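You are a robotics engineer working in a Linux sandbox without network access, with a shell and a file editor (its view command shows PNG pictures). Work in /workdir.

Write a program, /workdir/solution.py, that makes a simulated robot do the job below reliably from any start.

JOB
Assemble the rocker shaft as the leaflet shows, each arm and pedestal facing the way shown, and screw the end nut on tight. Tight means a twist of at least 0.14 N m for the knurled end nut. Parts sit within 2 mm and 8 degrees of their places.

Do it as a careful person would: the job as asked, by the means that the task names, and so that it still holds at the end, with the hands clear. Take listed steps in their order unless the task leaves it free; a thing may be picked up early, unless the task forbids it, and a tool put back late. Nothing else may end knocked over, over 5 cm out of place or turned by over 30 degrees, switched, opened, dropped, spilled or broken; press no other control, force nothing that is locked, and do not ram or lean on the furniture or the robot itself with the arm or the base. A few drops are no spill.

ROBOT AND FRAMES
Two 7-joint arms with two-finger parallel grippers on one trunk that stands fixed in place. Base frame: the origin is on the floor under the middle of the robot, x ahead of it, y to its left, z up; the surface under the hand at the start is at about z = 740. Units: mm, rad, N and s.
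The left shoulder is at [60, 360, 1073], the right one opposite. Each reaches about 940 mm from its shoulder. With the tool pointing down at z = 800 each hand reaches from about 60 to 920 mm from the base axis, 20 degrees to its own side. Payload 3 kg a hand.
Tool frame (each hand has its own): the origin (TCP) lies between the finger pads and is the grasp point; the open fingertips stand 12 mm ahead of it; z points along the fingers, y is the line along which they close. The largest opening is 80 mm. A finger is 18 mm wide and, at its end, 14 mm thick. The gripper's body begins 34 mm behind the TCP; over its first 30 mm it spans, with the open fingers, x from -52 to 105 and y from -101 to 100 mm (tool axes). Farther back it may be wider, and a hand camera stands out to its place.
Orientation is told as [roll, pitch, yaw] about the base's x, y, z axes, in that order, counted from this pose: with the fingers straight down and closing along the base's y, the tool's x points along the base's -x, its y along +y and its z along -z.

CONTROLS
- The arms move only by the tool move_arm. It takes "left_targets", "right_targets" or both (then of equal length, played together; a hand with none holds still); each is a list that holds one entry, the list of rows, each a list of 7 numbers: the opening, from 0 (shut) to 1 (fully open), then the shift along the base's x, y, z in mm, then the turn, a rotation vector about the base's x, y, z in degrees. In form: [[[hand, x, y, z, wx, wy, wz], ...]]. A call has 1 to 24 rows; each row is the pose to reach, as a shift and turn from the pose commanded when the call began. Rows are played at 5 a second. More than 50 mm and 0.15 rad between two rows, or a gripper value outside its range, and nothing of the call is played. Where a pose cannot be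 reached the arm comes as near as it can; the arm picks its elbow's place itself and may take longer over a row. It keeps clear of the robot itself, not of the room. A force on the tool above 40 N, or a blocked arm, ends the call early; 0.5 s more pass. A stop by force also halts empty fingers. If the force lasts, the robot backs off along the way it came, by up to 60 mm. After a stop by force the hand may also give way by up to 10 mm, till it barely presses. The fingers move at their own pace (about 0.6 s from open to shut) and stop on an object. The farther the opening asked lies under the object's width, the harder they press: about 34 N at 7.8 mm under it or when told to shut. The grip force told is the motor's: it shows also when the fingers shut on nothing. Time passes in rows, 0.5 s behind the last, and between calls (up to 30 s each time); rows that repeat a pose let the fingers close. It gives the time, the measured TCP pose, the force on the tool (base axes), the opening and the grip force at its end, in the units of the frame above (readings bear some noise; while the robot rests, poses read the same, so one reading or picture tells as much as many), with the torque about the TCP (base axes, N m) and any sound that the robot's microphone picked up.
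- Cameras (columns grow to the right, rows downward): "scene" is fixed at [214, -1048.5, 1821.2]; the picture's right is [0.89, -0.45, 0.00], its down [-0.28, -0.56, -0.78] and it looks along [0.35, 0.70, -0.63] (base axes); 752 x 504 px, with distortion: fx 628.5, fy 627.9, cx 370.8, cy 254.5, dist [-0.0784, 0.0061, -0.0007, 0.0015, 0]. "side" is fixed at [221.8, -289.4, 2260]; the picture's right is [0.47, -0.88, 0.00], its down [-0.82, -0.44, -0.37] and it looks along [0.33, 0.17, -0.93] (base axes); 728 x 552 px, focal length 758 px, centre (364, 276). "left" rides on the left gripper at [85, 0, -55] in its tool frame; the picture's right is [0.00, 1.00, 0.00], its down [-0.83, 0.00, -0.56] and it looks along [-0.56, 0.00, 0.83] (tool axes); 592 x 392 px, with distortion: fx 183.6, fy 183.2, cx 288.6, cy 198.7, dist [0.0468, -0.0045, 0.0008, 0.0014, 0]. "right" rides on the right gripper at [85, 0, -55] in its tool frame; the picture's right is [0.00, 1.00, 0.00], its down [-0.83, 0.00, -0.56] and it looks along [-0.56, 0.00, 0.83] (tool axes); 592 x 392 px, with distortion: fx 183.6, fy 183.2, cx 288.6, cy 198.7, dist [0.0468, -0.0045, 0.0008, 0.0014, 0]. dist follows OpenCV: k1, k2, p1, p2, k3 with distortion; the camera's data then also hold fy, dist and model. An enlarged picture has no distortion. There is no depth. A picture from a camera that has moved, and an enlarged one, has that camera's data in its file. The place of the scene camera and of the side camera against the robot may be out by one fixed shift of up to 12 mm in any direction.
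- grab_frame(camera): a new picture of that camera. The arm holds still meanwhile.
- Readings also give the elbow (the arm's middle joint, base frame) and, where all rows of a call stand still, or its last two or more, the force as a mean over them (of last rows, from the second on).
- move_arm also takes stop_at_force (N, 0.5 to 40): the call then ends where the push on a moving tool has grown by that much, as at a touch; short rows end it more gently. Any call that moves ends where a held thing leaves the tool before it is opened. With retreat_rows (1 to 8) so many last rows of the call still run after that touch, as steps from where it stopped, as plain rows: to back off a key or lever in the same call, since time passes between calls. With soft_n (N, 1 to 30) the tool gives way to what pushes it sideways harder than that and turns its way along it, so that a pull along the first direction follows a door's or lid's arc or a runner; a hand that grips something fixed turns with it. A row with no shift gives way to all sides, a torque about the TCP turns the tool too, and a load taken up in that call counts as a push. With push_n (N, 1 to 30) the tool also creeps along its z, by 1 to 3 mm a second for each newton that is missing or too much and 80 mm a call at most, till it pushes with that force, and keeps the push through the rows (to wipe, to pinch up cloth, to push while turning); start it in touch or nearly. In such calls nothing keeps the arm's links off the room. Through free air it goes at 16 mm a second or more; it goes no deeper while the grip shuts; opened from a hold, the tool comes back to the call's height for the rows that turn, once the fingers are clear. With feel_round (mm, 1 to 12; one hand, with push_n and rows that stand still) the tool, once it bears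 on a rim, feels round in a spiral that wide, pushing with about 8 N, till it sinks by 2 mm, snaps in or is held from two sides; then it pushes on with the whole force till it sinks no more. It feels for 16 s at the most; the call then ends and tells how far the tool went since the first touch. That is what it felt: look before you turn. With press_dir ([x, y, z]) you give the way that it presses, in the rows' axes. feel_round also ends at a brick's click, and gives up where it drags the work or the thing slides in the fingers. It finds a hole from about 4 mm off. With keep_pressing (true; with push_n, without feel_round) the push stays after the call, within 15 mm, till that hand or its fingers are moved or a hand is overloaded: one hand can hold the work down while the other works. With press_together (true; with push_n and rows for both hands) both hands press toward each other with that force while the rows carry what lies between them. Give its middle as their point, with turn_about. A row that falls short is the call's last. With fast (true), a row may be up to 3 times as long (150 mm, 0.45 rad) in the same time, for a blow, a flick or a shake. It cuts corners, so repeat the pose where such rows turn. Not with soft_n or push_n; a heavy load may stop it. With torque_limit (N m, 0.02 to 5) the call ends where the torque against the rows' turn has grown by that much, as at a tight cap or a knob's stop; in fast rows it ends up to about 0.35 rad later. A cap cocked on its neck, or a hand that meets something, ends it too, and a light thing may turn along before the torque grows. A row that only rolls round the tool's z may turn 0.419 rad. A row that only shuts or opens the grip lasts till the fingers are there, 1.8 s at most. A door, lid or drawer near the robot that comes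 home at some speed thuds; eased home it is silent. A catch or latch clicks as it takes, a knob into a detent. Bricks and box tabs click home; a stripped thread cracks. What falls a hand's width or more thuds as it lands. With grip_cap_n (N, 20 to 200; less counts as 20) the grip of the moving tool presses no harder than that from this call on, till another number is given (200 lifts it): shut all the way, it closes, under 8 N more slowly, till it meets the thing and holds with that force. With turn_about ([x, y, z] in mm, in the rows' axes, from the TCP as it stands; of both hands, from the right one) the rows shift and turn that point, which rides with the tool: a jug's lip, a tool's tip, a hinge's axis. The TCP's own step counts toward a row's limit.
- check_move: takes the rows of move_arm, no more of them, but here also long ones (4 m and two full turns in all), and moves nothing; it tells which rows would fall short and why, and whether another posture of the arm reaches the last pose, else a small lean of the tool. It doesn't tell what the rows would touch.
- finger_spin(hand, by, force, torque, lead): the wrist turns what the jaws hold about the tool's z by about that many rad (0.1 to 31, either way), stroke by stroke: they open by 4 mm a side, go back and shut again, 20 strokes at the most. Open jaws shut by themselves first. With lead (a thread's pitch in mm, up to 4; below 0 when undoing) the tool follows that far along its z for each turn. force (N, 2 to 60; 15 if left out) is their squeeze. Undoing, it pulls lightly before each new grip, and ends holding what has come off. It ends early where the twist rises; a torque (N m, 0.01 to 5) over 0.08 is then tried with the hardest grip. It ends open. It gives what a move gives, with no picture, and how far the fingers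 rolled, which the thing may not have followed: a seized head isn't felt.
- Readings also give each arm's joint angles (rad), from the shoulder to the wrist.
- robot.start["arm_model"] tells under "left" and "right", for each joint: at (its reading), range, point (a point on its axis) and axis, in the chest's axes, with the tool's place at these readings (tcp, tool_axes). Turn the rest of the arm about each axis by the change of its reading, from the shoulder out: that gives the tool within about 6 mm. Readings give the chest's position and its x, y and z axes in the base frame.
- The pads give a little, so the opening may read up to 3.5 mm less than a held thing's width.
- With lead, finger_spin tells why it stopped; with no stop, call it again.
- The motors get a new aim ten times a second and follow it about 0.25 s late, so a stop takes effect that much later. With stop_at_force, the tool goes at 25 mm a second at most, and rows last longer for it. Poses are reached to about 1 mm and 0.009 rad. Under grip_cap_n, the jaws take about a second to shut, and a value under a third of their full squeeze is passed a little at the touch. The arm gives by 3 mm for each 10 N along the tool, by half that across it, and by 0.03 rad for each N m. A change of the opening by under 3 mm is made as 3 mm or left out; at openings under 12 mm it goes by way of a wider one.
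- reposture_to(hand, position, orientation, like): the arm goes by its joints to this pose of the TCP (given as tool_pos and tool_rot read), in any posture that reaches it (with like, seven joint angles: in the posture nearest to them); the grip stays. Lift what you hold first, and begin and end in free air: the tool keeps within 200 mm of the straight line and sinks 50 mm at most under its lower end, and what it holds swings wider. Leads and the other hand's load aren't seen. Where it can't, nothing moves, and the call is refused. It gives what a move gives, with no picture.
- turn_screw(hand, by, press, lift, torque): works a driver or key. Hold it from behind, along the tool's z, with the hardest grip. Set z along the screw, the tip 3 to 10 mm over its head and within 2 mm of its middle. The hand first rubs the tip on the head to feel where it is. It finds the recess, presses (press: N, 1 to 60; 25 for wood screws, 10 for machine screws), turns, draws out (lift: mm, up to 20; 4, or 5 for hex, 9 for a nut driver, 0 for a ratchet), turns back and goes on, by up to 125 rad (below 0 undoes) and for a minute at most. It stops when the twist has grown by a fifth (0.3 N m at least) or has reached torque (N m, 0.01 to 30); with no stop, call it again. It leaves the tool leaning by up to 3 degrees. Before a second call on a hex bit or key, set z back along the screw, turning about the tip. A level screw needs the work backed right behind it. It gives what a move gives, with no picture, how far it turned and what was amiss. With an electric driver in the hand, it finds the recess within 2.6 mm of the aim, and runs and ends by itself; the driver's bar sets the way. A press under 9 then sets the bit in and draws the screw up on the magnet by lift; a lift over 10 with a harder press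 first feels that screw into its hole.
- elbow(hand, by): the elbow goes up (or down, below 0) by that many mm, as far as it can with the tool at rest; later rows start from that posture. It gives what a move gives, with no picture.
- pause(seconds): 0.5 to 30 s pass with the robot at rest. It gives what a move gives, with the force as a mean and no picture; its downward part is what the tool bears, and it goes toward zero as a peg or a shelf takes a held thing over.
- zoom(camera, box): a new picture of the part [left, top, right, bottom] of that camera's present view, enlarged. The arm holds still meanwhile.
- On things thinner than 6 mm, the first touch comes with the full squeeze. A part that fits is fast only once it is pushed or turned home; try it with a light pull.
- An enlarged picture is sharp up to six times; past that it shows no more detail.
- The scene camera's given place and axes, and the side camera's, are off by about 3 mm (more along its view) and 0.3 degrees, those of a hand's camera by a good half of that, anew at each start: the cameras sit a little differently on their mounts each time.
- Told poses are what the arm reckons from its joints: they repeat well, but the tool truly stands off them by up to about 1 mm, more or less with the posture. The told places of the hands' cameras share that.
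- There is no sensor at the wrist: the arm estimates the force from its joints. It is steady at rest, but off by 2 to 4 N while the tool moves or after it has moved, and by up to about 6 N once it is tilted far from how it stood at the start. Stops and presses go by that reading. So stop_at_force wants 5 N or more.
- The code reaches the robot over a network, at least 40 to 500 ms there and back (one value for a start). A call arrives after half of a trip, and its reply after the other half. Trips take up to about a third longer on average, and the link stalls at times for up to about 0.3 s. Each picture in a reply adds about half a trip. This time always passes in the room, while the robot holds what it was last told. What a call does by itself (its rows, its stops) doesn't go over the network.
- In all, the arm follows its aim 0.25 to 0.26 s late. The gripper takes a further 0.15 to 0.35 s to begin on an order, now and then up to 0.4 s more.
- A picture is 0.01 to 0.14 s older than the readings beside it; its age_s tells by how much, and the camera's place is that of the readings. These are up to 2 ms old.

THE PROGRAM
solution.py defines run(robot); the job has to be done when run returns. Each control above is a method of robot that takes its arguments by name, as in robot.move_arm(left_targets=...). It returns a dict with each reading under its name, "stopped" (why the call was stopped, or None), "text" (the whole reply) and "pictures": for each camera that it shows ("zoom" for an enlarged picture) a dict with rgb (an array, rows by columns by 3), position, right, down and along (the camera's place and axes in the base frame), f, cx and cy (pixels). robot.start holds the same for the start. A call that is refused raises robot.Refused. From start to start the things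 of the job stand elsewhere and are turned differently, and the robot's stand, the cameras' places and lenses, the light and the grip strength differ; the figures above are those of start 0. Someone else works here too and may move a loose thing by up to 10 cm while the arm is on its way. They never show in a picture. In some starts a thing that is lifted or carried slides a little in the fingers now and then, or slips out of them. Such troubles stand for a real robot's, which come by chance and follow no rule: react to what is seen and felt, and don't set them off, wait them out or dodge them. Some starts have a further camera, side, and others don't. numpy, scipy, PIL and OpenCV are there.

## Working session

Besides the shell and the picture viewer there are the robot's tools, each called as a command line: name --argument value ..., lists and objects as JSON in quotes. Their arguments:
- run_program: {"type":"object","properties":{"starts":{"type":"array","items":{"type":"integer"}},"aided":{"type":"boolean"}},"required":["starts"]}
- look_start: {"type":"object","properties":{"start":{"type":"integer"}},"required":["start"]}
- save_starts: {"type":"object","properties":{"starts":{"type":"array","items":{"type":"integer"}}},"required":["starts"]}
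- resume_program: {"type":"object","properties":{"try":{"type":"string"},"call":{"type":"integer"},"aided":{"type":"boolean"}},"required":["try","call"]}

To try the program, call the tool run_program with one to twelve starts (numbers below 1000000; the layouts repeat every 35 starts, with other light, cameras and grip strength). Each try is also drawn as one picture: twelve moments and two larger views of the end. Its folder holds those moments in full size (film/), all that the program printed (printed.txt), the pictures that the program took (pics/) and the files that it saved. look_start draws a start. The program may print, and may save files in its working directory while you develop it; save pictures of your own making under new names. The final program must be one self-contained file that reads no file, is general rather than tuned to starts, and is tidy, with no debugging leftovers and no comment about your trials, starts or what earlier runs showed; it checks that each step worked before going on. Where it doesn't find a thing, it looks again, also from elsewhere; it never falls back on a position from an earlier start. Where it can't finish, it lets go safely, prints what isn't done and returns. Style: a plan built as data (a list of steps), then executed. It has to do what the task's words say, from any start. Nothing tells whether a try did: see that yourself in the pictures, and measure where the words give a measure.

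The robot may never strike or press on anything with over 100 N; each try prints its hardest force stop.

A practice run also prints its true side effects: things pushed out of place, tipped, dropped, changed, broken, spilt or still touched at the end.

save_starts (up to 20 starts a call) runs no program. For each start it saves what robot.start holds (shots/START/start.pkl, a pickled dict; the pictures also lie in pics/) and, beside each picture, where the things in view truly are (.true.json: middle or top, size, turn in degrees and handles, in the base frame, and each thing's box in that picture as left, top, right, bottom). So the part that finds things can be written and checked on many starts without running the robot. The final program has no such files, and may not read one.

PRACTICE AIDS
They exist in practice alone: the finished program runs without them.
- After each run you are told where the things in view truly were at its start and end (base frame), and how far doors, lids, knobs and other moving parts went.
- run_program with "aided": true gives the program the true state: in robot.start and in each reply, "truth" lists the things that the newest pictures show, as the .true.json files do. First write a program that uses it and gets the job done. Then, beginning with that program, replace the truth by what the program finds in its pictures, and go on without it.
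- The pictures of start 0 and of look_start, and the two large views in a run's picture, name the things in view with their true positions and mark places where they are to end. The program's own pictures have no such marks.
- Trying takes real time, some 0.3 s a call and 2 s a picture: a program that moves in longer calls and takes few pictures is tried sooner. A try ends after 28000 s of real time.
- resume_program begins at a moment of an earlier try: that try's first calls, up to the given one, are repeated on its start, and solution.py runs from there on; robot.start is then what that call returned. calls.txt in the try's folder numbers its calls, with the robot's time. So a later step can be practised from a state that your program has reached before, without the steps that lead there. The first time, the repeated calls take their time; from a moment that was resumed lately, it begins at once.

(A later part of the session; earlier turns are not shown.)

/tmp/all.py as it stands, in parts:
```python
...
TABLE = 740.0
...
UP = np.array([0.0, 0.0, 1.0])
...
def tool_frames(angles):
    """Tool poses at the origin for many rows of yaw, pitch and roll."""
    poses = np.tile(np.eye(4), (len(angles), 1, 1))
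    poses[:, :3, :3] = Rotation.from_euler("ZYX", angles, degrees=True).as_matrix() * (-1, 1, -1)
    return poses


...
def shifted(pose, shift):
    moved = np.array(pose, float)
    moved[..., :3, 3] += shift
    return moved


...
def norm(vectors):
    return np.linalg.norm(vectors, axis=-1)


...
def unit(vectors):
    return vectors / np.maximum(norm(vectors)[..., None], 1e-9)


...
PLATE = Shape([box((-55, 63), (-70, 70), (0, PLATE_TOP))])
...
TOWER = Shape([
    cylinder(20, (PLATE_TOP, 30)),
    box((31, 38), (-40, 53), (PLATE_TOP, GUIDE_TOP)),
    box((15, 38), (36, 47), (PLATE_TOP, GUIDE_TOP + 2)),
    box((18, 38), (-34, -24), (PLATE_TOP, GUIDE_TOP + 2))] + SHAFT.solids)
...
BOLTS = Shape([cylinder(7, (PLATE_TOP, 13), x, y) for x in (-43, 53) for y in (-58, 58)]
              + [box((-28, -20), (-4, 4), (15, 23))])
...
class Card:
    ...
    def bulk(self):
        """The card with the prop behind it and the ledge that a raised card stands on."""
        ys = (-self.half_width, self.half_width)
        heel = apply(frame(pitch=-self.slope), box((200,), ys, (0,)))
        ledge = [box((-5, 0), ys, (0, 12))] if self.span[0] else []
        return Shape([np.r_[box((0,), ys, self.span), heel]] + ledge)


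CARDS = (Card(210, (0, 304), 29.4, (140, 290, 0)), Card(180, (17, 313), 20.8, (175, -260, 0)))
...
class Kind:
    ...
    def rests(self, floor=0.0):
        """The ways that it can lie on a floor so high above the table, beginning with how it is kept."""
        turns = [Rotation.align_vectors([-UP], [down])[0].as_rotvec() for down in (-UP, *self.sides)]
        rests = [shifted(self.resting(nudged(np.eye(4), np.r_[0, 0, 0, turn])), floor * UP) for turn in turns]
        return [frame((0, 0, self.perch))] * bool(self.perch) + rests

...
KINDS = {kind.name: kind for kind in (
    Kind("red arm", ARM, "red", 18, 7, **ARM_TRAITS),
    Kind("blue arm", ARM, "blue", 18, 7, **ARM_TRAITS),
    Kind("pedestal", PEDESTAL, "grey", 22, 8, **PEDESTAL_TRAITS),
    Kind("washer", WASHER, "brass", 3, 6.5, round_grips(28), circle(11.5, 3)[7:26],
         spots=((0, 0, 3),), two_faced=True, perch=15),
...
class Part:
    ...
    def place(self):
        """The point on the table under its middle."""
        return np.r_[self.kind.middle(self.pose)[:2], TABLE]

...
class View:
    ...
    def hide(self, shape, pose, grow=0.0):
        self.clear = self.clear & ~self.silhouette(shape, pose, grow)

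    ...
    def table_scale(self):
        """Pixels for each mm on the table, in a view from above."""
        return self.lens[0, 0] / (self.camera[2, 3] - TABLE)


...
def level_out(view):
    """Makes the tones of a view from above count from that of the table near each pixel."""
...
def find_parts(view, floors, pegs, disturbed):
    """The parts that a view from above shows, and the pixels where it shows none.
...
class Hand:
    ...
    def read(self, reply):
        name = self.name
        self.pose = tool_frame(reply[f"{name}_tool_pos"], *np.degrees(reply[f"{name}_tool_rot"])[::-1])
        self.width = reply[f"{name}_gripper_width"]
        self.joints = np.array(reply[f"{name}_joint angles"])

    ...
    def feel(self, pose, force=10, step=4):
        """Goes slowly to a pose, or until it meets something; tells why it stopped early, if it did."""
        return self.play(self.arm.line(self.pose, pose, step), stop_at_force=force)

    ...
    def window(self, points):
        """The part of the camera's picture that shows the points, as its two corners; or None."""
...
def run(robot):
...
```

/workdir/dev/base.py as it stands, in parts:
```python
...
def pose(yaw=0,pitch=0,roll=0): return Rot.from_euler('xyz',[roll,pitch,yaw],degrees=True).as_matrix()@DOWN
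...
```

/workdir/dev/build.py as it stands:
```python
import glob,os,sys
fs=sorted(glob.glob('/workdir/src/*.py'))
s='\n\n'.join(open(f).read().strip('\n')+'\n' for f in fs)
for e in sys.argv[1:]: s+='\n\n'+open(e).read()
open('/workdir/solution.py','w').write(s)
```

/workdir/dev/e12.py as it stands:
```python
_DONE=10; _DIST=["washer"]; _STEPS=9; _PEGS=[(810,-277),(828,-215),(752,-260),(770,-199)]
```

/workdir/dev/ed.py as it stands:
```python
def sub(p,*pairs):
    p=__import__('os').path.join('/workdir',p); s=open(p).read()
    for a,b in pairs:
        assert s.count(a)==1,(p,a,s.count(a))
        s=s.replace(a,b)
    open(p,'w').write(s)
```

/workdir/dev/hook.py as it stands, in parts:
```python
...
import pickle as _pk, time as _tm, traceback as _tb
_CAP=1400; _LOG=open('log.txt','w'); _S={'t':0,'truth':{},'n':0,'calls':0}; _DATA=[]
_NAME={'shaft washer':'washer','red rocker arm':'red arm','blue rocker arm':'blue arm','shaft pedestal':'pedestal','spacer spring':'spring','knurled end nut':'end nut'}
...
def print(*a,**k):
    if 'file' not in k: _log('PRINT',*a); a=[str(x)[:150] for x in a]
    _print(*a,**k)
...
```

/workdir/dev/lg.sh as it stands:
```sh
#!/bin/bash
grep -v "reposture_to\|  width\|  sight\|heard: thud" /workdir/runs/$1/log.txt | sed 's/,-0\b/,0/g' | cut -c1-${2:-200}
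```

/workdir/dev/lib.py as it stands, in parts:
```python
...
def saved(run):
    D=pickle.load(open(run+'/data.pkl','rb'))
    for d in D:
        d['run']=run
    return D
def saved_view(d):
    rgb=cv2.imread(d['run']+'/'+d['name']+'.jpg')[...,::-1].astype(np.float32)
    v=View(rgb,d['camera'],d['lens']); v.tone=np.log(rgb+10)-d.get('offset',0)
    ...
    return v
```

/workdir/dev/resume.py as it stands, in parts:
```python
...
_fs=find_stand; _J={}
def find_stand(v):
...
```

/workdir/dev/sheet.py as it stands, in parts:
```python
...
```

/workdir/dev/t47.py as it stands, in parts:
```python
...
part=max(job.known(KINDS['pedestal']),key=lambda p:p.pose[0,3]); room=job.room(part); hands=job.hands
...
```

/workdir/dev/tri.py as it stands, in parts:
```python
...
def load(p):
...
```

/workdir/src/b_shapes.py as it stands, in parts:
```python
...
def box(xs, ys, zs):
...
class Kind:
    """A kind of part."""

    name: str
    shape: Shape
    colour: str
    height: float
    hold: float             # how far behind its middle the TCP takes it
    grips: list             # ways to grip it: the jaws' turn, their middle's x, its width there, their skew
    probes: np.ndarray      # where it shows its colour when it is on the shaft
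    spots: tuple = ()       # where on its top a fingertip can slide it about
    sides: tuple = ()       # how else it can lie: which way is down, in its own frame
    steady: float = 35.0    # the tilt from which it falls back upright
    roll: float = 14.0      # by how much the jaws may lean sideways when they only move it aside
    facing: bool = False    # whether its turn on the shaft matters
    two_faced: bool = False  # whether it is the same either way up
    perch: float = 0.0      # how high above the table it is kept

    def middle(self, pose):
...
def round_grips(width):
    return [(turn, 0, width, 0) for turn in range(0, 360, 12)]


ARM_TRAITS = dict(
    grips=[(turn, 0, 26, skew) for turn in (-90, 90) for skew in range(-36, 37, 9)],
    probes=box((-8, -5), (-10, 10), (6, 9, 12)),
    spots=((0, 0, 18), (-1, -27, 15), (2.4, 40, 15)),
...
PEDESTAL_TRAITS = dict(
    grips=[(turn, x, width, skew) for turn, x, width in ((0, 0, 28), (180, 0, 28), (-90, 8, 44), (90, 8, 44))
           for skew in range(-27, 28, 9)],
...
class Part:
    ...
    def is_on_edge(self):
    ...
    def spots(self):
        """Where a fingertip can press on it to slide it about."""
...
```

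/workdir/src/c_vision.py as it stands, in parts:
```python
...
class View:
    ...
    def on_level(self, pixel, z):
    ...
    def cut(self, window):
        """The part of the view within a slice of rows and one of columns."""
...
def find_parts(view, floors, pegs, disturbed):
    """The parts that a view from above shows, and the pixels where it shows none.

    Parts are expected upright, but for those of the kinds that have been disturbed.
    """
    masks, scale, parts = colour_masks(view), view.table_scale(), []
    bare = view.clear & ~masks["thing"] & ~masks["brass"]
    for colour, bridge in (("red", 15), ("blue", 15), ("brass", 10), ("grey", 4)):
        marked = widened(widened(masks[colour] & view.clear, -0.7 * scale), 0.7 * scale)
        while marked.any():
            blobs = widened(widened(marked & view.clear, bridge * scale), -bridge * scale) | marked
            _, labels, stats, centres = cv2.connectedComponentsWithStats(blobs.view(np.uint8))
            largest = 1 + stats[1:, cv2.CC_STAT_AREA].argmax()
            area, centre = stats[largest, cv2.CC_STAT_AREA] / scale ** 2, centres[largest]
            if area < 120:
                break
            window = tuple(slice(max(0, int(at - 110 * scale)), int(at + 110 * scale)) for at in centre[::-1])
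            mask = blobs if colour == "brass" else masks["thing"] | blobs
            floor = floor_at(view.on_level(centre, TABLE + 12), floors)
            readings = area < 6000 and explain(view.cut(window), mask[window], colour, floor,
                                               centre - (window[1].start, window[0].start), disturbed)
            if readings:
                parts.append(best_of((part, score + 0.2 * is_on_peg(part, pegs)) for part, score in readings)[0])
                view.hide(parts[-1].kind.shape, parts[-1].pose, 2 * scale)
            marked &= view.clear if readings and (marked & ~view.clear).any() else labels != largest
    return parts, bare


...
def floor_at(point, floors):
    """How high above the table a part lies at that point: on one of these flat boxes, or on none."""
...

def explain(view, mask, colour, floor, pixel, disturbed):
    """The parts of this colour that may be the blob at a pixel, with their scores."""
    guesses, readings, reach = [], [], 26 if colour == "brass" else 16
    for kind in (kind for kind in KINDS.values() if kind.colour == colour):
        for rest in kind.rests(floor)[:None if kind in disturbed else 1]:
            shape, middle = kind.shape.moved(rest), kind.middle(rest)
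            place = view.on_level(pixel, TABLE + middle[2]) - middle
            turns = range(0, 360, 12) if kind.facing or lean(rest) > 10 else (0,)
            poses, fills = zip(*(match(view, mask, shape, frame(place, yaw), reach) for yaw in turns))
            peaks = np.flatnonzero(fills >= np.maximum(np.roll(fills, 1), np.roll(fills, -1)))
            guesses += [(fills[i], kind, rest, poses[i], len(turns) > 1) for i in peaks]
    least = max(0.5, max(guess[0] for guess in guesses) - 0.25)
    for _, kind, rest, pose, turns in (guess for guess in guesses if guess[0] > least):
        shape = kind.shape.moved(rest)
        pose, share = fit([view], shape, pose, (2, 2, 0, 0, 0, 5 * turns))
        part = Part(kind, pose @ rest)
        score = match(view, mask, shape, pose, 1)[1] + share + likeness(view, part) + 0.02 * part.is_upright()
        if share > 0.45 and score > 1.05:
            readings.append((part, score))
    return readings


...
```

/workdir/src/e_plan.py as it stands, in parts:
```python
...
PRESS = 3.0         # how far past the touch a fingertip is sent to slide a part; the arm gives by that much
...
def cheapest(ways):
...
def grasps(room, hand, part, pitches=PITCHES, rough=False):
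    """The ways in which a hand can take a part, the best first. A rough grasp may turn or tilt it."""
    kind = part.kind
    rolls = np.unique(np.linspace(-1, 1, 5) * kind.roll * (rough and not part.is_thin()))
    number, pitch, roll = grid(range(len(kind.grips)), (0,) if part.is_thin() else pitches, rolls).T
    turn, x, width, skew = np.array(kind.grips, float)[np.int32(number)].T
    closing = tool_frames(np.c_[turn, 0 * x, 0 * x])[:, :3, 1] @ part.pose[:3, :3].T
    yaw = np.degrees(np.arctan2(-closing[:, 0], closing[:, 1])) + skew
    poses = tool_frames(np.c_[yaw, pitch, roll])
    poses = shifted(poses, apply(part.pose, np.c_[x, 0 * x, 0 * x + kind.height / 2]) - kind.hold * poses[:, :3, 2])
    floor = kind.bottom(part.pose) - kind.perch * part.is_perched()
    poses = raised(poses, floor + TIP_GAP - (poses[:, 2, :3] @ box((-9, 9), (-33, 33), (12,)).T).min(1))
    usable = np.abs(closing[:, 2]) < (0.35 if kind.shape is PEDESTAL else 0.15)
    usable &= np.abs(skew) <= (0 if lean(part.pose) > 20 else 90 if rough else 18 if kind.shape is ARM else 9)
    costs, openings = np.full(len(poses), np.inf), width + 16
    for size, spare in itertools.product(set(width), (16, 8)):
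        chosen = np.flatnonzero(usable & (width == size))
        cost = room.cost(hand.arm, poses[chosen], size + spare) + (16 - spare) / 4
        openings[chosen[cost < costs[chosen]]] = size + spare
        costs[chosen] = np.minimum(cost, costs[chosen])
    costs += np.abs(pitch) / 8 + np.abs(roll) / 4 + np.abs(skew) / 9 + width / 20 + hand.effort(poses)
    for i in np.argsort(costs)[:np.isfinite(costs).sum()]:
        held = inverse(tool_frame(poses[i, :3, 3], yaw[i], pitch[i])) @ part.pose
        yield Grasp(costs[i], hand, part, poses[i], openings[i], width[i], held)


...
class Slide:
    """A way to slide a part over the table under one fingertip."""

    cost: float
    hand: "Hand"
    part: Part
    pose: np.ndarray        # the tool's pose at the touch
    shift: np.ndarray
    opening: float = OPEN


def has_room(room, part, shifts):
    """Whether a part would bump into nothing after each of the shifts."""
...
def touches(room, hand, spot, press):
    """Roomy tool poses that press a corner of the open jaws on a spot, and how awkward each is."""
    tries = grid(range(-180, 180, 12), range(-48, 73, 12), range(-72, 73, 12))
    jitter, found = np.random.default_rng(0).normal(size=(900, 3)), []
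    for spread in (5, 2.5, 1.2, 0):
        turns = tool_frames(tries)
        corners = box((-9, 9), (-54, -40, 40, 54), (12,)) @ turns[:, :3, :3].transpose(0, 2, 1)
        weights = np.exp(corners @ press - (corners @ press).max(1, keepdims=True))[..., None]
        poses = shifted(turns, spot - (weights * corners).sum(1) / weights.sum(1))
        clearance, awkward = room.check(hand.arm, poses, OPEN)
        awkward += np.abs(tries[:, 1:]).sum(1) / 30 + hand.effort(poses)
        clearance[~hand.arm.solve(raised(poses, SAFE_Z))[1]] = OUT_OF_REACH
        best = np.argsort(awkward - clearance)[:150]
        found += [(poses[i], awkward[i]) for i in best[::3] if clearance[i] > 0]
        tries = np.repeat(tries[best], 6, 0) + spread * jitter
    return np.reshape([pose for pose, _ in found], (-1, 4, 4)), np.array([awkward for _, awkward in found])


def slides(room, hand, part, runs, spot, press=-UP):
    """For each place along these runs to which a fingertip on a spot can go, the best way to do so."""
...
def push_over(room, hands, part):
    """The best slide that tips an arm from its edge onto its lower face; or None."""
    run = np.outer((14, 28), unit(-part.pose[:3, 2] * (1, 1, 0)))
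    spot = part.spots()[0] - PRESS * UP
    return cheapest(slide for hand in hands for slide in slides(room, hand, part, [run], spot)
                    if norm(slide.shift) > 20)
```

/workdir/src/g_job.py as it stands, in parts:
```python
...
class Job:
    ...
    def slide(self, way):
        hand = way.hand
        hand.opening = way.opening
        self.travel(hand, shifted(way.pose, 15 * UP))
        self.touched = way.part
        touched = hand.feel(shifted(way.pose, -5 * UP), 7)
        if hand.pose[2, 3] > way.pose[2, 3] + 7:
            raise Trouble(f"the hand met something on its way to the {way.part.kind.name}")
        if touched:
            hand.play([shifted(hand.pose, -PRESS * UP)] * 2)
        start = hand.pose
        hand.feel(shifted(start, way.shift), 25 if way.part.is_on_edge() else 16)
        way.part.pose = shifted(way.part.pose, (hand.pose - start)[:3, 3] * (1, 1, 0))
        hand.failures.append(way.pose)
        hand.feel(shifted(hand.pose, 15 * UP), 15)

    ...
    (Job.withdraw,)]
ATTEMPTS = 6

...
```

```bash
cd /workdir && cat > dev/t53.py <<'E'
# regression: find_parts over the saved top views; usage t53.py OUT.pkl RUNGLOB...
import sys; sys.argv=list(sys.argv)
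exec(open('/workdir/dev/lib.py').read())
from multiprocessing import Pool
def one(run):
    out={}
    try: D=saved(run)
    except Exception: return out
    log=open(run+'/printed.txt').read()
    for d in D:
        if not d['name'].endswith('top'): continue
        if '187' in run and 45<int(d['name'][1:4])<105: continue
        v=saved_view(d); st=d['stand']
        fx=[(TOWER,st),(BOLTS,st),*[(c.bulk(),p) for c,p in zip(CARDS,d['cards'])],*[(KINDS[k].shape,p) for k,p in d['stack']]]
        for s,p in fx: v.hide(s,p,3*v.table_scale())
        level_out(v)
        dist={k for n,k in KINDS.items() if 'the '+n in log}
        t=time.time(); parts,_=find_parts(v,[(PLATE,st)],[],dist)
        out[run[-12:]+'/'+d['name']]=([(p.kind.name,p.pose) for p in parts],time.time()-t)
    return out
if __name__=='__main__':
    runs=sorted(r for g in sys.argv[2:] for r in glob.glob(g))
    R={}
    for o in Pool(2).map(one,runs,1): R.update(o)
    pickle.dump(R,open(sys.argv[1],'wb')); print(len(R),sum(t for _,t in R.values()))
E
export OMP_NUM_THREADS=1; time python3 dev/t53.py /tmp/old.pkl 'runs/032_*' 'runs/031_*'
```

```text
465 323.30617022514343
real	3m10.771s
user	6m1.417s
sys	0m1.891s
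```

```bash
cd /workdir && cat > /tmp/e.py <<'E'
import sys; sys.path.insert(0,'/workdir/dev')
from ed import sub
sub('src/c_vision.py',
('''            mask = blobs if colour == "brass" else masks["thing"] | blobs
            floor = floor_at(view.on_level(centre, TABLE + 12), floors)
            readings = area < 6000 and explain(view.cut(window), mask[window], colour, floor,
                                               centre - (window[1].start, window[0].start), disturbed)
''','''            mask = blobs | {"brass": False, "grey": masks["thing"] & ~painted}.get(colour, masks["thing"])
            floor = floor_at(view.on_level(centre, TABLE + 12), floors)
            reach = max(26 if colour == "brass" else 16, min(stats[largest, 2:4].max() / scale / 2 - 25, 55))
            readings = area < 6000 and explain(view.cut(window), mask[window], colour, floor,
                                               centre - (window[1].start, window[0].start), reach, disturbed)
'''),
('''    bare = view.clear & ~masks["thing"] & ~masks["brass"]
''','''    bare, painted = view.clear & ~masks["thing"] & ~masks["brass"], masks["red"] | masks["blue"]
'''),
('''def explain(view, mask, colour, floor, pixel, disturbed):
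    """The parts of this colour that may be the blob at a pixel, with their scores."""
    guesses, readings, reach = [], [], 26 if colour == "brass" else 16
''','''def explain(view, mask, colour, floor, pixel, reach, disturbed):
    """The parts of this colour that may lie within reach of a pixel, with their scores."""
    guesses, readings = [], []
'''))
sub('src/b_shapes.py',
('''    grips: list             # ways to grip it: the jaws' turn, their middle's x, its width there, their skew
''','''    grips: list             # ways to grip it: the jaws' turn and slope, their middle's x, the width, their skew
'''),
('''    return [(turn, 0, width, 0) for turn in range(0, 360, 12)]''','''    return [(turn, 0, 0, width, 0) for turn in range(0, 360, 12)]'''),
('''    grips=[(turn, 0, 26, skew) for turn in (-90, 90) for skew in range(-36, 37, 9)],
''','''    grips=[*((turn, 0, 0, 26, skew) for turn in (-90, 90) for skew in range(-36, 37, 9)),
           *((0, slope, 0, 18, 0) for slope in (-90, 90))],
'''),
('''    grips=[(turn, x, width, skew) for turn''','''    grips=[(turn, 0, x, width, skew) for turn'''))
sub('src/e_plan.py',
('''    turn, x, width, skew = np.array(kind.grips, float)[np.int32(number)].T
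    closing = tool_frames(np.c_[turn, 0 * x, 0 * x])''','''    turn, slope, x, width, skew = np.array(kind.grips, float)[np.int32(number)].T
    closing = tool_frames(np.c_[turn, 0 * x, slope])'''),
('''        corners = box((-9, 9), (-54, -40, 40, 54), (12,)) @ turns[:, :3, :3].transpose(0, 2, 1)
''','''        fingers = np.where(turns[:, :3, 1] @ press < 0, -1, 1)[:, None, None] ** np.array([0, 1, 0])
        corners = (fingers * box((-9, 9), (40, 54), (12,))) @ turns[:, :3, :3].transpose(0, 2, 1)
'''),
('''    """Roomy tool poses that press a corner of the open jaws on a spot, and how awkward each is."""''',
 '''    """Roomy tool poses that press one tip of the open jaws on a spot, and how awkward each is."""'''),
('''    """The best slide that tips an arm from its edge onto its lower face; or None."""
    run = np.outer((14, 28), unit(-part.pose[:3, 2] * (1, 1, 0)))
    spot = part.spots()[0] - PRESS * UP
    return cheapest(slide for hand in hands for slide in slides(room, hand, part, [run], spot)
                    if norm(slide.shift) > 20)
''','''    """The best rising push at the hub that tips an arm from its edge onto its lower face; or None."""
    press = unit(-part.pose[:3, 2] * (1, 1, 0))
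    if not has_room(room, part, np.outer((12, 24, 34), press)).all():
        return None
    run, spot = np.outer((16, 32), press + 0.7 * UP), part.kind.middle(part.pose) - 17 * press + 4 * UP
    return cheapest(slide for hand in hands for slide in slides(room, hand, part, [run], spot, press)
                    if slide.shift[2] == run[-1, 2])
'''),
('''    """A way to slide a part over the table under one fingertip."""''','''    """A way to move a part with one fingertip."""'''))
sub('src/g_job.py',('ATTEMPTS = 6','ATTEMPTS = 12'),
('''        hand.feel(shifted(start, way.shift), 25 if way.part.is_on_edge() else 16)''','''        hand.feel(shifted(start, way.shift), 16)'''))
E
python3 /tmp/e.py; export OMP_NUM_THREADS=1; time python3 dev/t53.py /tmp/new.pkl 'runs/032_*' 'runs/031_*'
cat > dev/t54.py <<'E'
import pickle,sys,numpy as np
A,B=[pickle.load(open(f,'rb')) for f in sys.argv[1:3]]
def s(p): return '%s(%.0f,%.0f,%.0f|%.0f)'%(p[0],*p[1][:3,3],np.degrees(np.arctan2(p[1][1,0],p[1][0,0])))
for k in A:
    a,b=A[k][0],B[k][0]
    same=lambda p,q:p[0]==q[0] and np.abs(p[1]-q[1])[:3,3].max()<1.5 and (p[0] in('washer','spring','end nut') or np.abs(p[1]-q[1])[:3,:3].max()<0.06)
    lost=[p for p in a if not any(same(p,q) for q in b)]; new=[p for p in b if not any(same(p,q) for q in a)]
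    if lost or new: print(k,'old',*map(s,lost),'new',*map(s,new))
E
python3 dev/t54.py /tmp/old.pkl /tmp/new.pkl
```

```text
465 309.698771238327
031_start180/v012_top old pedestal(785,101,770|-134) new pedestal(772,95,740|66)
032_start187/v022_top old pedestal(560,288,740|137) pedestal(637,276,740|-153) new blue arm(560,289,740|-147) blue arm(638,277,758|97)
032_start187/v023_top old pedestal(559,289,740|144) pedestal(637,277,740|174) spring(604,476,751|-27) new blue arm(638,277,758|98) blue arm(560,289,740|-147)
032_start187/v026_top old pedestal(558,287,740|141) pedestal(636,276,740|-179) new blue arm(560,288,740|-147) blue arm(639,276,758|98)
032_start187/v032_top old pedestal(558,291,740|136) new blue arm(560,288,740|-147) blue arm(639,276,758|99)
032_start187/v042_top old pedestal(635,273,740|-163) new blue arm(637,275,758|98) blue arm(558,287,740|-147)
032_start187/v043_top old pedestal(636,277,740|175) pedestal(559,288,740|138) new blue arm(560,289,740|-147) blue arm(638,276,758|98)
032_start187/v108_top old pedestal(622,275,740|35) new blue arm(636,276,758|98) blue arm(558,288,740|-147)
032_start187/v127_top old spring(581,468,751|8) new
032_start191/v002_top old pedestal(550,398,754|-102) new
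real	2m59.861s
user	5m45.812s
sys	0m1.768s
```

```bash
cd /workdir && bash dev/lg.sh 031_start180 200 | sed -n 8,40p; sed -n 375,400p runs/032_start186/calls.txt | cut -c1-140; echo '_DONE=9; _DIST=["red arm"]; _STEPS=1; _PEGS=[]' > dev/e12.py; python3 dev/build.py dev/hook.py dev/e12.py dev/resume.py
```

```text
  61 c70   saw v007_top washer(745.6,-168.3,755.0|0,0,0)err(-0.4,0.7,0|0) washer(750.3,-104.6,755.0|0,0,0)err(-0.7,0.4,0|0) washer(690.8,-100.2,755.0|-0,0,0)err(-0.2,0.8,0|0) washer(686.0,-164.0,755.0
  61 c70 look_over [699. 221. 740.]
  67 c78   saw v008_top red arm(558.9,313.0,740.0|-149,0,0)err(-1.0,0.6,0|1) blue arm(700.4,208.8,740.0|4,0,0)err(-1.2,0.1,0|0) pedestal(822.8,107.4,740.0|-19,0,0)err(-1.6,0.8,0|-0) pedestal(742.8,115
  67 c78 stand (669.2,70.6,740.0|-0,0,0) cards ['(795.7,392.4,740.0|-6,29,0)', '(845.7,-194.8,740.0|-1,21,0)'] 12
  76 c84   saw v009_top blue arm(701.5,209.6,740.0|4,0,0)err(-0.1,0.7,0|0)
  76 c84 TAKE blue arm left (701.5,209.6,756.0|-86,0,0) open 42.0 cost 5.8 to (500.0,0.0,756.0|4,0,0)
  94 c92    stop: move_arm stopped in row 5 (left hand): the held thing left the tool; the commanded pose is now the  ('l', [499.8, -0.2, 879.4], [-0.5, 1.3, 0.6])
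  94 c92 PRINT make_room - the blue arm slipped from the fingers
  94 c92 RECOVER ['(499.8,0.2,879.4|4,0,0)', '(400.0,-519.7,1100.6|0,0,0)']
 101 c94 stand (669.2,70.6,740.0|-0,0,0) cards ['(795.7,392.4,740.0|-6,29,0)', '(845.7,-194.8,740.0|-1,21,0)'] 11
 101 c94 look_over [500.  -0. 740.]
 104 c103   saw v010_top red arm(468.6,105.5,740.0|-134,0,0)err(-1.4,0.4,0|1) blue arm(519.3,-21.8,740.0|69,0,0)err(-1.4,0.5,0|1) spring(625.9,-131.8,739.7|0,0,0)err(-1.1,0.2,0|-0)
 132 c109   saw v011_top pedestal(748.5,96.0,740.0|65,0,0)err(-0.1,1.2,0|0)
 132 c109 SLIDE pedestal left (768.9,58.5,796.3|-158,-21,27) [24.  0.  0.] cost 10.7 clear 14
 197 c125   saw v012_top
 197 c125 look_over [771.  96. 740.]
 202 c131   saw v013_top pedestal(823.6,107.0,740.0|-20,0,0)err(-0.8,0.4,0|-1) pedestal(771.8,94.8,740.0|66,0,0)err(-0.9,0.1,0|0)
 202 c131 TAKE pedestal left (773.3,97.1,758.5|57,20,0) open 44.0 cost 8.3 to (542.7,199.9,758.5|-3,20,0)
 230 c141    stop: move_arm stopped in row 8 (left hand): the force on the tool changed by as much as was asked; the c ('l', [542.8, 199.6, 760.3], [-0.2, -0.6, -1.6])
 230 c141   let go (542.8,199.6,760.3|-3,20,0) (540.1,199.7,741.8|6,0,0) F [-0.2, -0.6, -1.6]
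 251 c152   saw v014_top pedestal(823.4,107.3,740.0|-20,0,0)err(-1.0,0.7,0|-1)
 251 c152 SLIDE pedestal left (846.9,70.4,794.7|36,8,-25) [-24.   0.   0.] cost 17.3 clear 8
 266 c155    stop: move_arm stopped in row 7 (left hand): the force on the tool changed by as much as was asked; the c ('l', [846.9, 70.6, 794.5], [2.1, -0.4, 3.0])
 277 c164   saw v015_top pedestal(801.6,108.1,740.0|-19,0,0)err(0.1,0.5,0|-0)
 277 c164 TAKE pedestal left (809.6,106.7,758.9|71,10,0) open 60.0 cost 10.2 to (418.6,-88.0,758.9|-19,10,0)
 304 c175   let go (419.1,-88.6,758.7|-19,10,0) (420.4,-80.6,739.8|-109,0,0) F [-1.0, 0.0, 2.3]
 315 c184   saw v016_top washer(691.0,-100.1,755.0|-0,0,0)err(-0.0,0.9,0|0)
 315 c184 TAKE washer left (691.0,-100.1,763.0|-0,0,0) open 44.0 cost 5.6 to (669.2,70.6,916.0|-0,0,0)
 336 c196   load v018_load [0.2 0.  1.9] [-0.   0.3  0. ] share 0.96
 341 c198   let go (670.0,71.4,917.9|-0,0,0) (669.8,71.4,908.0|-0,0,0) F [-0.1, -0.4, 1.7]
 347 c203   seat v019_stand washer dz 0.6 turn 0 tilt 0
 363 c213   saw v020_top red arm(469.4,106.0,740.0|-134,0,0)err(-0.5,0.1,0|1)
 363 c213 TAKE red arm right (469.4,106.0,756.0|-44,0,0) open 42.0 cost 7.3 to (669.6,70.7,931.0|90,0,0)
375 618.0 s move_arm
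376 623.7 s move_arm
377 625.6 s move_arm
378 626.7 s move_arm
379 626.9 s zoom
380 629.0 s move_arm
381 630.0 s move_arm
382 630.2 s zoom
383 630.5 s zoom
384 630.8 s zoom
385 631.1 s zoom
386 631.4 s zoom
387 631.7 s zoom
388 635.1 s move_arm
389 636.2 s move_arm
390 636.5 s zoom
391 636.7 s zoom
392 637.0 s zoom
393 637.3 s zoom
394 640.4 s move_arm
395 641.5 s move_arm
396 643.4 s move_arm
397 645.9 s move_arm
398 647.6 s move_arm
399 649.7 s move_arm
400 650.8 s move_arm
```

View /workdir/runs/031_start180/v012_top.jpg

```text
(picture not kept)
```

resume_program --try "032_start186" --call 379 --aided true

```text
start 186: the program ran to its end; ended at 1005 s after 213 calls; force stops 0; side effects: none; picture: runs/033_start186/film.png
truly, at the start (base frame, mm): shaft washer middle [777.0, -127.0, 756.0], turned -88.0 degrees; red rocker arm middle [599.0, 396.0, 749.0], turned 179.0 degrees; shaft pedestal middle [441.0, 246.0, 751.0], turned -32.0 degrees; blue rocker arm middle [730.0, 371.0, 749.0], turned 134.0 degrees; shaft washer middle [766.0, -64.0, 756.0], turned -77.0 degrees; spacer spring middle [835.0, 1.0, 752.0], turned -137.0 degrees; shaft washer middle [718.0, -137.0, 756.0], turned -80.0 degrees; blue rocker arm middle [682.0, 256.0, 749.0], turned -100.0 degrees; shaft pedestal middle [598.0, -62.0, 751.0], turned -5.0 degrees; red rocker arm middle [566.0, 221.0, 749.0], turned 95.0 degrees; shaft washer middle [707.0, -74.0, 756.0], turned -86.0 degrees; knurled end nut middle [535.0, -19.0, 749.0], turned -11.0 degrees; washer rack middle [742.0, -101.0, 749.0], turned -80.0 degrees
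truly, at the end (base frame, mm): shaft washer middle [670.0, 70.0, 775.0], turned -88.0 degrees; red rocker arm middle [668.0, 76.0, 786.0], turned -90.0 degrees; shaft pedestal middle [678.0, 70.0, 894.0], turned -90.0 degrees; blue rocker arm middle [668.0, 77.0, 874.0], turned -91.0 degrees; shaft washer middle [766.0, -64.0, 756.0], turned -77.0 degrees; spacer spring middle [671.0, 70.0, 850.0], turned 102.0 degrees; shaft washer middle [670.0, 70.0, 863.0], turned -78.0 degrees; blue rocker arm middle [667.0, 76.0, 826.0], turned -84.0 degrees; shaft pedestal middle [678.0, 70.0, 806.0], turned -93.0 degrees; red rocker arm middle [668.0, 76.0, 914.0], turned -92.0 degrees; shaft washer middle [670.0, 70.0, 836.0], turned -86.0 degrees; knurled end nut middle [535.0, -19.0, 749.0], turned -11.0 degrees; washer rack middle [742.0, -101.0, 749.0], turned -80.0 degrees; leaflet middle [905.0, 326.0, 873.0], turned -91.0 degrees
thread red arm - the red arm slipped from the fingers
thread red arm - the red arm slipped from the fingers
Done: the rocker shaft is assembled and its nut is tight.
real 219 s
```

```bash
cd /workdir && bash dev/lg.sh 033_start186 210 | tail -45
```

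```text
 635 c32   saw v001_top red arm(578.8,223.7,753.1|-157,83,-90)UPSET90err(-2.3,11.2,28|-90) washer(767.3,-63.7,755.0|-0,0,0)err(1.3,0.3,0|-0) end nut(535.2,-18.7,740.0|0,0,0)err(0.2,0.3,0|-0)
 635 c32   saw v002_top red arm(585.9,209.2,753.2|23,-76,-90)UPSET89 washer(766.7,-63.1,755.0|-0,0,0) end nut(535.1,-16.5,740.0|-0,0,0)
 685 c54   saw v005_top red arm(585.2,206.7,753.2|23,-76,-90)UPSET90err(4.2,-5.8,28|90)
 685 c54 SLIDE red arm left (580.6,284.7,770.8|-13,9,0) [ 13. -29.  22.] cost 3.3 clear 20
 700 c65   saw v006_top red arm(590.2,196.2,753.2|26,-76,-90)UPSET90err(4.0,-5.2,28|91)
 700 c65 SLIDE red arm left (604.0,268.0,770.4|-35,9,0) [ 14. -29.  22.] cost 3.3 clear 20
 734 c81   saw v007_top red arm(595.6,186.6,753.2|29,-76,-90)UPSET89err(3.1,-4.4,28|90)
 734 c81 SLIDE red arm left (573.2,262.5,771.8|3,9,1) [ 16. -28.  22.] cost 4.0 clear 20
 783 c103   saw v008_top red arm(602.2,177.0,753.2|35,-76,-90)UPSET89err(4.1,-4.6,28|90)
 783 c103 SLIDE red arm left (596.2,252.1,770.5|-17,8,0) [ 18. -26.  22.] cost 4.0 clear 20
 835 c126   saw v009_top red arm(609.5,168.9,753.2|38,-76,-90)UPSET89err(5.0,-4.5,28|89)
 835 c126 TAKE red arm left (601.2,173.8,759.2|-142,30,0) open 34.0 cost 11.2 to (420.5,-3.5,759.2|-82,30,0)
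 875 c140    stop: move_arm stopped in row 7 (left hand): the held thing left the tool; the commanded pose is now the  ('l', [507.3, 82.6, 799.6], [0.6, -0.6, 2.5])
 875 c140 PRINT thread red arm - the red arm slipped from the fingers
 875 c140 RECOVER ['(507.3,82.6,799.6|-111,30,0)', '(399.7,-519.8,1099.5|-0,0,0)']
 885 c142 look_over [507.  83. 740.]
 893 c151   saw v010_top red arm(526.1,131.4,740.0|8,0,0)err(0.1,1.3,0|-0) end nut(535.0,-18.7,740.0|-0,0,0)err(0.0,0.3,0|-0)
 911 c161   saw v011_top red arm(525.9,130.7,740.0|8,0,0)err(-0.2,0.7,0|-0)
 911 c161 TAKE red arm right (525.9,130.7,756.0|98,0,0) open 42.0 cost 7.1 to (670.3,70.6,931.0|90,0,0)
 924 c167    stop: move_arm stopped in row 4 (right hand): the held thing left the tool; the commanded pose is now the ('r', [540.9, 123.9, 807.9], [0.9, 0.1, 0.6])
 924 c167 PRINT thread red arm - the red arm slipped from the fingers
 924 c167 RECOVER ['(399.3,519.8,1100.1|-0,0,0)', '(540.9,123.9,807.9|90,0,0)']
 941 c173   seat v012_stand red arm None
 941 c173 look_over [541. 124. 740.]
 944 c181   saw v013_top red arm(581.8,117.0,740.0|-27,0,0)err(-0.3,0.6,0|-0) end nut(534.2,-18.9,740.0|-0,0,0)err(-0.8,0.1,0|-0)
 966 c192   saw v014_top red arm(582.2,116.9,740.0|-26,0,0)err(0.1,0.5,0|1)
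 966 c192 TAKE red arm left (579.8,114.4,757.9|-134,30,0) open 42.0 cost 13.5 to (669.2,67.3,925.9|-108,30,0)
 988 c205   load v016_load [ 0.3  0.  -0.2] [-0.  -3.  -0.6] share 0.83
 993 c207   let go (669.1,66.3,925.4|-109,33,0) (670.3,69.8,907.8|0,0,0) F [-2.0, 0.5, 1.9]
1004 c213   seat v017_stand red arm dz -0.0 turn -1 tilt 0
1004 c213 PRINT Done: the rocker shaft is assembled and its nut is tight.
```

```bash
cd /workdir && cat > /tmp/e.py <<'E'
import sys; sys.path.insert(0,'/workdir/dev')
from ed import sub
sub('src/e_plan.py',
('''    """The best rising push at the hub that tips an arm from its edge onto its lower face; or None."""
    press = unit(-part.pose[:3, 2] * (1, 1, 0))
    if not has_room(room, part, np.outer((12, 24, 34), press)).all():
        return None
    run, spot = np.outer((16, 32), press + 0.7 * UP), part.kind.middle(part.pose) - 17 * press + 4 * UP
    return cheapest(slide for hand in hands for slide in slides(room, hand, part, [run], spot, press)
                    if slide.shift[2] == run[-1, 2])
''','''    """The best drag at the hub's foremost rim that tips an arm from its edge onto its lower face; or None."""
    way = unit(-part.pose[:3, 2] * (1, 1, 0))
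    run, spot, press = np.outer((13, 26, 39), way), part.spots()[0] + 5 * way - 2 * UP, unit(-UP - 0.7 * way)
    if not has_room(room, part, run).all():
        return None
    return cheapest(slide for hand in hands for slide in slides(room, hand, part, [run], spot, press)
                    if norm(slide.shift) > 30)
'''))
sub('src/g_job.py',
('''        hand.feel(shifted(start, way.shift), 16)''','''        hand.feel(shifted(start, way.shift), 25 if way.part.is_on_edge() else 16)'''))
E
python3 /tmp/e.py; python3 - <<'E'
import sys; sys.path.insert(0,'/workdir/dev')
exec(open('/workdir/dev/lib.py').read())
k=KINDS['red arm']
for r in k.rests()[2:]:
    p=Part(k,shifted(r,(600,0,740))); print(p.spots(), k.middle(p.pose), p.place())
E
python3 dev/build.py dev/hook.py dev/e12.py dev/resume.py
```

```text
[[600.           0.         766.17224437]] [600.           0.         753.18761249] [600.   0. 740.]
[[600.           0.         766.05643153]] [600.           0.         753.09010787] [600.   0. 740.]
```

resume_program --try "032_start186" --call 379 --aided true

```text
start 186: the program ran to its end; ended at 850 s after 135 calls; force stops 0; side effects: none; picture: runs/034_start186/film.png
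truly, at the start (base frame, mm): shaft washer middle [777.0, -127.0, 756.0], turned -88.0 degrees; red rocker arm middle [599.0, 396.0, 749.0], turned 179.0 degrees; shaft pedestal middle [441.0, 246.0, 751.0], turned -32.0 degrees; blue rocker arm middle [730.0, 371.0, 749.0], turned 134.0 degrees; shaft washer middle [766.0, -64.0, 756.0], turned -77.0 degrees; spacer spring middle [835.0, 1.0, 752.0], turned -137.0 degrees; shaft washer middle [718.0, -137.0, 756.0], turned -80.0 degrees; blue rocker arm middle [682.0, 256.0, 749.0], turned -100.0 degrees; shaft pedestal middle [598.0, -62.0, 751.0], turned -5.0 degrees; red rocker arm middle [566.0, 221.0, 749.0], turned 95.0 degrees; shaft washer middle [707.0, -74.0, 756.0], turned -86.0 degrees; knurled end nut middle [535.0, -19.0, 749.0], turned -11.0 degrees; washer rack middle [742.0, -101.0, 749.0], turned -80.0 degrees
truly, at the end (base frame, mm): shaft washer middle [670.0, 70.0, 775.0], turned -88.0 degrees; red rocker arm middle [668.0, 76.0, 786.0], turned -90.0 degrees; shaft pedestal middle [678.0, 71.0, 894.0], turned -89.0 degrees; blue rocker arm middle [668.0, 77.0, 874.0], turned -91.0 degrees; shaft washer middle [766.0, -64.0, 756.0], turned -77.0 degrees; spacer spring middle [671.0, 70.0, 850.0], turned 102.0 degrees; shaft washer middle [670.0, 70.0, 863.0], turned -78.0 degrees; blue rocker arm middle [667.0, 76.0, 826.0], turned -84.0 degrees; shaft pedestal middle [678.0, 70.0, 806.0], turned -93.0 degrees; red rocker arm middle [668.0, 76.0, 914.0], turned -90.0 degrees; shaft washer middle [670.0, 70.0, 836.0], turned -86.0 degrees; knurled end nut middle [535.0, -19.0, 749.0], turned -11.0 degrees; washer rack middle [742.0, -101.0, 749.0], turned -80.0 degrees; leaflet middle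 [905.0, 326.0, 873.0], turned -91.0 degrees
Done: the rocker shaft is assembled and its nut is tight.
real 131 s
```

```bash
cd /workdir && bash dev/lg.sh 034_start186 210 | tail -45
```

```text
 635 c32   saw v001_top red arm(578.3,223.6,753.1|-157,83,-90)UPSET90err(-2.8,11.1,28|-90) washer(766.7,-63.8,755.0|0,0,0)err(0.7,0.2,0|-0) end nut(534.9,-18.9,740.0|0,0,0)err(-0.1,0.1,0|-0)
 635 c32   saw v002_top red arm(585.8,209.0,753.2|23,-76,-90)UPSET89 washer(766.8,-63.4,755.0|-0,0,0) end nut(535.1,-16.7,740.0|-0,0,0)
 684 c56   saw v005_top red arm(585.9,207.4,753.2|23,-76,-90)UPSET90err(4.9,-5.1,28|90)
 684 c56 SLIDE red arm left (557.8,163.4,775.3|-41,9,-1) [ 15. -36.   0.] cost 3.2 clear 20
 692 c59    stop: move_arm stopped in row 6 (left hand): the force on the tool changed by as much as was asked; the c ('l', [558.0, 163.7, 777.5], [-1.2, -0.8, 1.2])
 719 c73   saw v006_top red arm(583.6,206.1,753.2|24,-76,-90)UPSET89err(3.4,-6.4,28|90)
 719 c73 SLIDE red arm left (557.4,166.0,789.1|-40,1,-14) [ 16. -36.  -0.] cost 4.4 clear 20
 742 c81    stop: move_arm stopped in row 7 (left hand): the force on the tool changed by as much as was asked; the c ('l', [558.1, 166.2, 790.2], [-0.9, -0.6, 3.1])
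 768 c95   saw v007_top red arm(582.9,205.3,753.2|20,-76,-90)UPSET89err(3.0,-5.5,28|90)
 768 c95 SLIDE red arm left (542.7,176.2,787.1|-60,0,-12) [ 13. -37.  -0.] cost 4.3 clear 20
 792 c103    stop: move_arm stopped in row 5 (left hand): the force on the tool changed by as much as was asked; the c ('l', [543.5, 176.6, 788.8], [-2.1, 1.6, 2.7])
 814 c116   saw v008_top red arm(585.8,197.7,740.0|-61,0,0)err(0.3,1.6,0|1)
 814 c116 TAKE red arm right (585.8,197.7,756.0|29,0,0) open 42.0 cost 8.5 to (670.5,70.4,931.0|90,0,0)
 836 c128   load v010_load [ 0.7 -0.   0. ] [-0.1 -0.8  0.5] share 0.88
 841 c130   let go (669.6,70.9,930.1|90,1,0) (669.5,70.1,914.1|-0,0,0) F [-0.5, -0.5, 1.2]
 850 c135   seat v011_stand red arm dz 0.0 turn 1 tilt 0
 850 c135 PRINT Done: the rocker shaft is assembled and its nut is tight.
```

```bash
cd /workdir && cat > /tmp/e.py <<'E'
import sys; sys.path.insert(0,'/workdir/dev')
from ed import sub
sub('src/e_plan.py',
('''    run, spot, press = np.outer((13, 26, 39), way), part.spots()[0] + 5 * way - 2 * UP, unit(-UP - 0.7 * way)
    if not has_room(room, part, run).all():
        return None
''','''    if not has_room(room, part, np.outer((12, 24, 36), way)).all():
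        return None
    run = np.outer((13, 26, 39), way - 0.13 * UP)
    spot, press = part.spots()[0] + 4 * way - 2 * UP, unit(-UP - 0.7 * way)
'''))
E
python3 /tmp/e.py; python3 dev/build.py dev/hook.py dev/e12.py dev/resume.py
```

```text
(no output)
```

resume_program --try "032_start186" --call 379 --aided true

```text
start 186: the program ran to its end; ended at 868 s after 153 calls; force stops 0; side effects: none; picture: runs/035_start186/film.png
truly, at the start (base frame, mm): shaft washer middle [777.0, -127.0, 756.0], turned -88.0 degrees; red rocker arm middle [599.0, 396.0, 749.0], turned 179.0 degrees; shaft pedestal middle [441.0, 246.0, 751.0], turned -32.0 degrees; blue rocker arm middle [730.0, 371.0, 749.0], turned 134.0 degrees; shaft washer middle [766.0, -64.0, 756.0], turned -77.0 degrees; spacer spring middle [835.0, 1.0, 752.0], turned -137.0 degrees; shaft washer middle [718.0, -137.0, 756.0], turned -80.0 degrees; blue rocker arm middle [682.0, 256.0, 749.0], turned -100.0 degrees; shaft pedestal middle [598.0, -62.0, 751.0], turned -5.0 degrees; red rocker arm middle [566.0, 221.0, 749.0], turned 95.0 degrees; shaft washer middle [707.0, -74.0, 756.0], turned -86.0 degrees; knurled end nut middle [535.0, -19.0, 749.0], turned -11.0 degrees; washer rack middle [742.0, -101.0, 749.0], turned -80.0 degrees
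truly, at the end (base frame, mm): shaft washer middle [670.0, 70.0, 775.0], turned -88.0 degrees; red rocker arm middle [668.0, 76.0, 786.0], turned -90.0 degrees; shaft pedestal middle [678.0, 71.0, 894.0], turned -89.0 degrees; blue rocker arm middle [668.0, 77.0, 874.0], turned -91.0 degrees; shaft washer middle [766.0, -64.0, 756.0], turned -77.0 degrees; spacer spring middle [671.0, 70.0, 850.0], turned 102.0 degrees; shaft washer middle [670.0, 70.0, 863.0], turned -78.0 degrees; blue rocker arm middle [667.0, 76.0, 826.0], turned -84.0 degrees; shaft pedestal middle [678.0, 70.0, 806.0], turned -93.0 degrees; red rocker arm middle [668.0, 76.0, 914.0], turned -90.0 degrees; shaft washer middle [670.0, 70.0, 836.0], turned -86.0 degrees; knurled end nut middle [535.0, -19.0, 749.0], turned -11.0 degrees; washer rack middle [742.0, -101.0, 749.0], turned -80.0 degrees; leaflet middle [905.0, 326.0, 873.0], turned -91.0 degrees
thread red arm - the red arm slipped from the fingers
thread red arm - the red arm slipped from the fingers
Done: the rocker shaft is assembled and its nut is tight.
real 151 s
```

```bash
cd /workdir && bash dev/lg.sh 035_start186 210 | tail -n +3
```

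```text
 684 c56   saw v005_top red arm(585.6,207.4,753.2|23,-76,-90)UPSET90err(4.6,-5.1,28|90)
 684 c56 SLIDE red arm left (561.8,161.7,774.7|-35,9,0) [ 15. -36.  -5.] cost 3.2 clear 20
 692 c59    stop: move_arm stopped in row 6 (left hand): the force on the tool changed by as much as was asked; the c ('l', [563.0, 161.4, 776.7], [-0.7, 0.6, 2.5])
 718 c73   saw v006_top red arm(583.3,203.9,740.0|-63,0,0)err(-0.1,0.7,0|0)
 718 c73 TAKE red arm right (583.3,203.9,756.0|27,0,0) open 42.0 cost 9.5 to (670.6,70.8,931.0|90,0,0)
 741 c81    stop: move_arm stopped in row 4 (right hand): the held thing left the tool; the commanded pose is now the ('r', [585.4, 200.9, 799.7], [0.7, -0.5, -0.6])
 741 c81 PRINT thread red arm - the red arm slipped from the fingers
 741 c81 RECOVER ['(399.5,520.1,1099.9|0,0,0)', '(585.4,200.9,799.7|40,0,0)']
 755 c86   seat v007_stand red arm None
 755 c86 look_over [585. 201. 740.]
 768 c98   saw v008_top red arm(605.6,164.2,740.0|-52,0,0)err(-0.7,0.8,0|1)
 780 c105   saw v009_top red arm(605.8,164.6,740.0|-52,0,0)err(-0.5,1.2,0|1)
 780 c105 TAKE red arm left (607.0,168.0,761.3|56,30,-7) open 42.0 cost 11.2 to (423.5,0.6,761.3|-4,30,0)
 800 c112    stop: move_arm stopped in row 4 (left hand): the held thing left the tool; the commanded pose is now the  ('l', [606.6, 167.7, 941.1], [-1.0, 0.1, 1.3])
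 800 c112 PRINT thread red arm - the red arm slipped from the fingers
 800 c112 RECOVER ['(606.6,167.7,941.1|56,30,-7)', '(400.2,-520.5,1100.2|-0,0,0)']
 810 c117   seat v010_stand red arm None
 810 c117 look_over [607. 168. 740.]
 813 c125   saw v011_top red arm(612.3,188.1,740.0|-106,0,0)err(0.9,1.5,0|-0)
 829 c133   saw v012_top red arm(612.3,187.2,740.0|-106,0,0)err(0.9,0.6,0|0)
 829 c133 TAKE red arm left (613.3,186.9,756.3|164,-9,0) open 42.0 cost 7.8 to (670.6,71.9,931.3|-90,-9,0)
 852 c145   load v014_load [ 0.   0.1 -0.5] [-0.1 -0.7  1.3] share 0.91
 857 c147   let go (670.3,72.1,930.6|-89,-9,-1) (670.3,71.0,914.8|-0,0,0) F [-1.6, -0.7, 1.0]
 867 c153   seat v015_stand red arm dz 0.1 turn 1 tilt 0
 867 c153 PRINT Done: the rocker shaft is assembled and its nut is tight.
```

```bash
cd /workdir && sed -i 's/_CAP=1400/_CAP=2200/' dev/hook.py && python3 dev/build.py dev/hook.py && awk 'length>118' src/*.py
```

```text
(no output)
```

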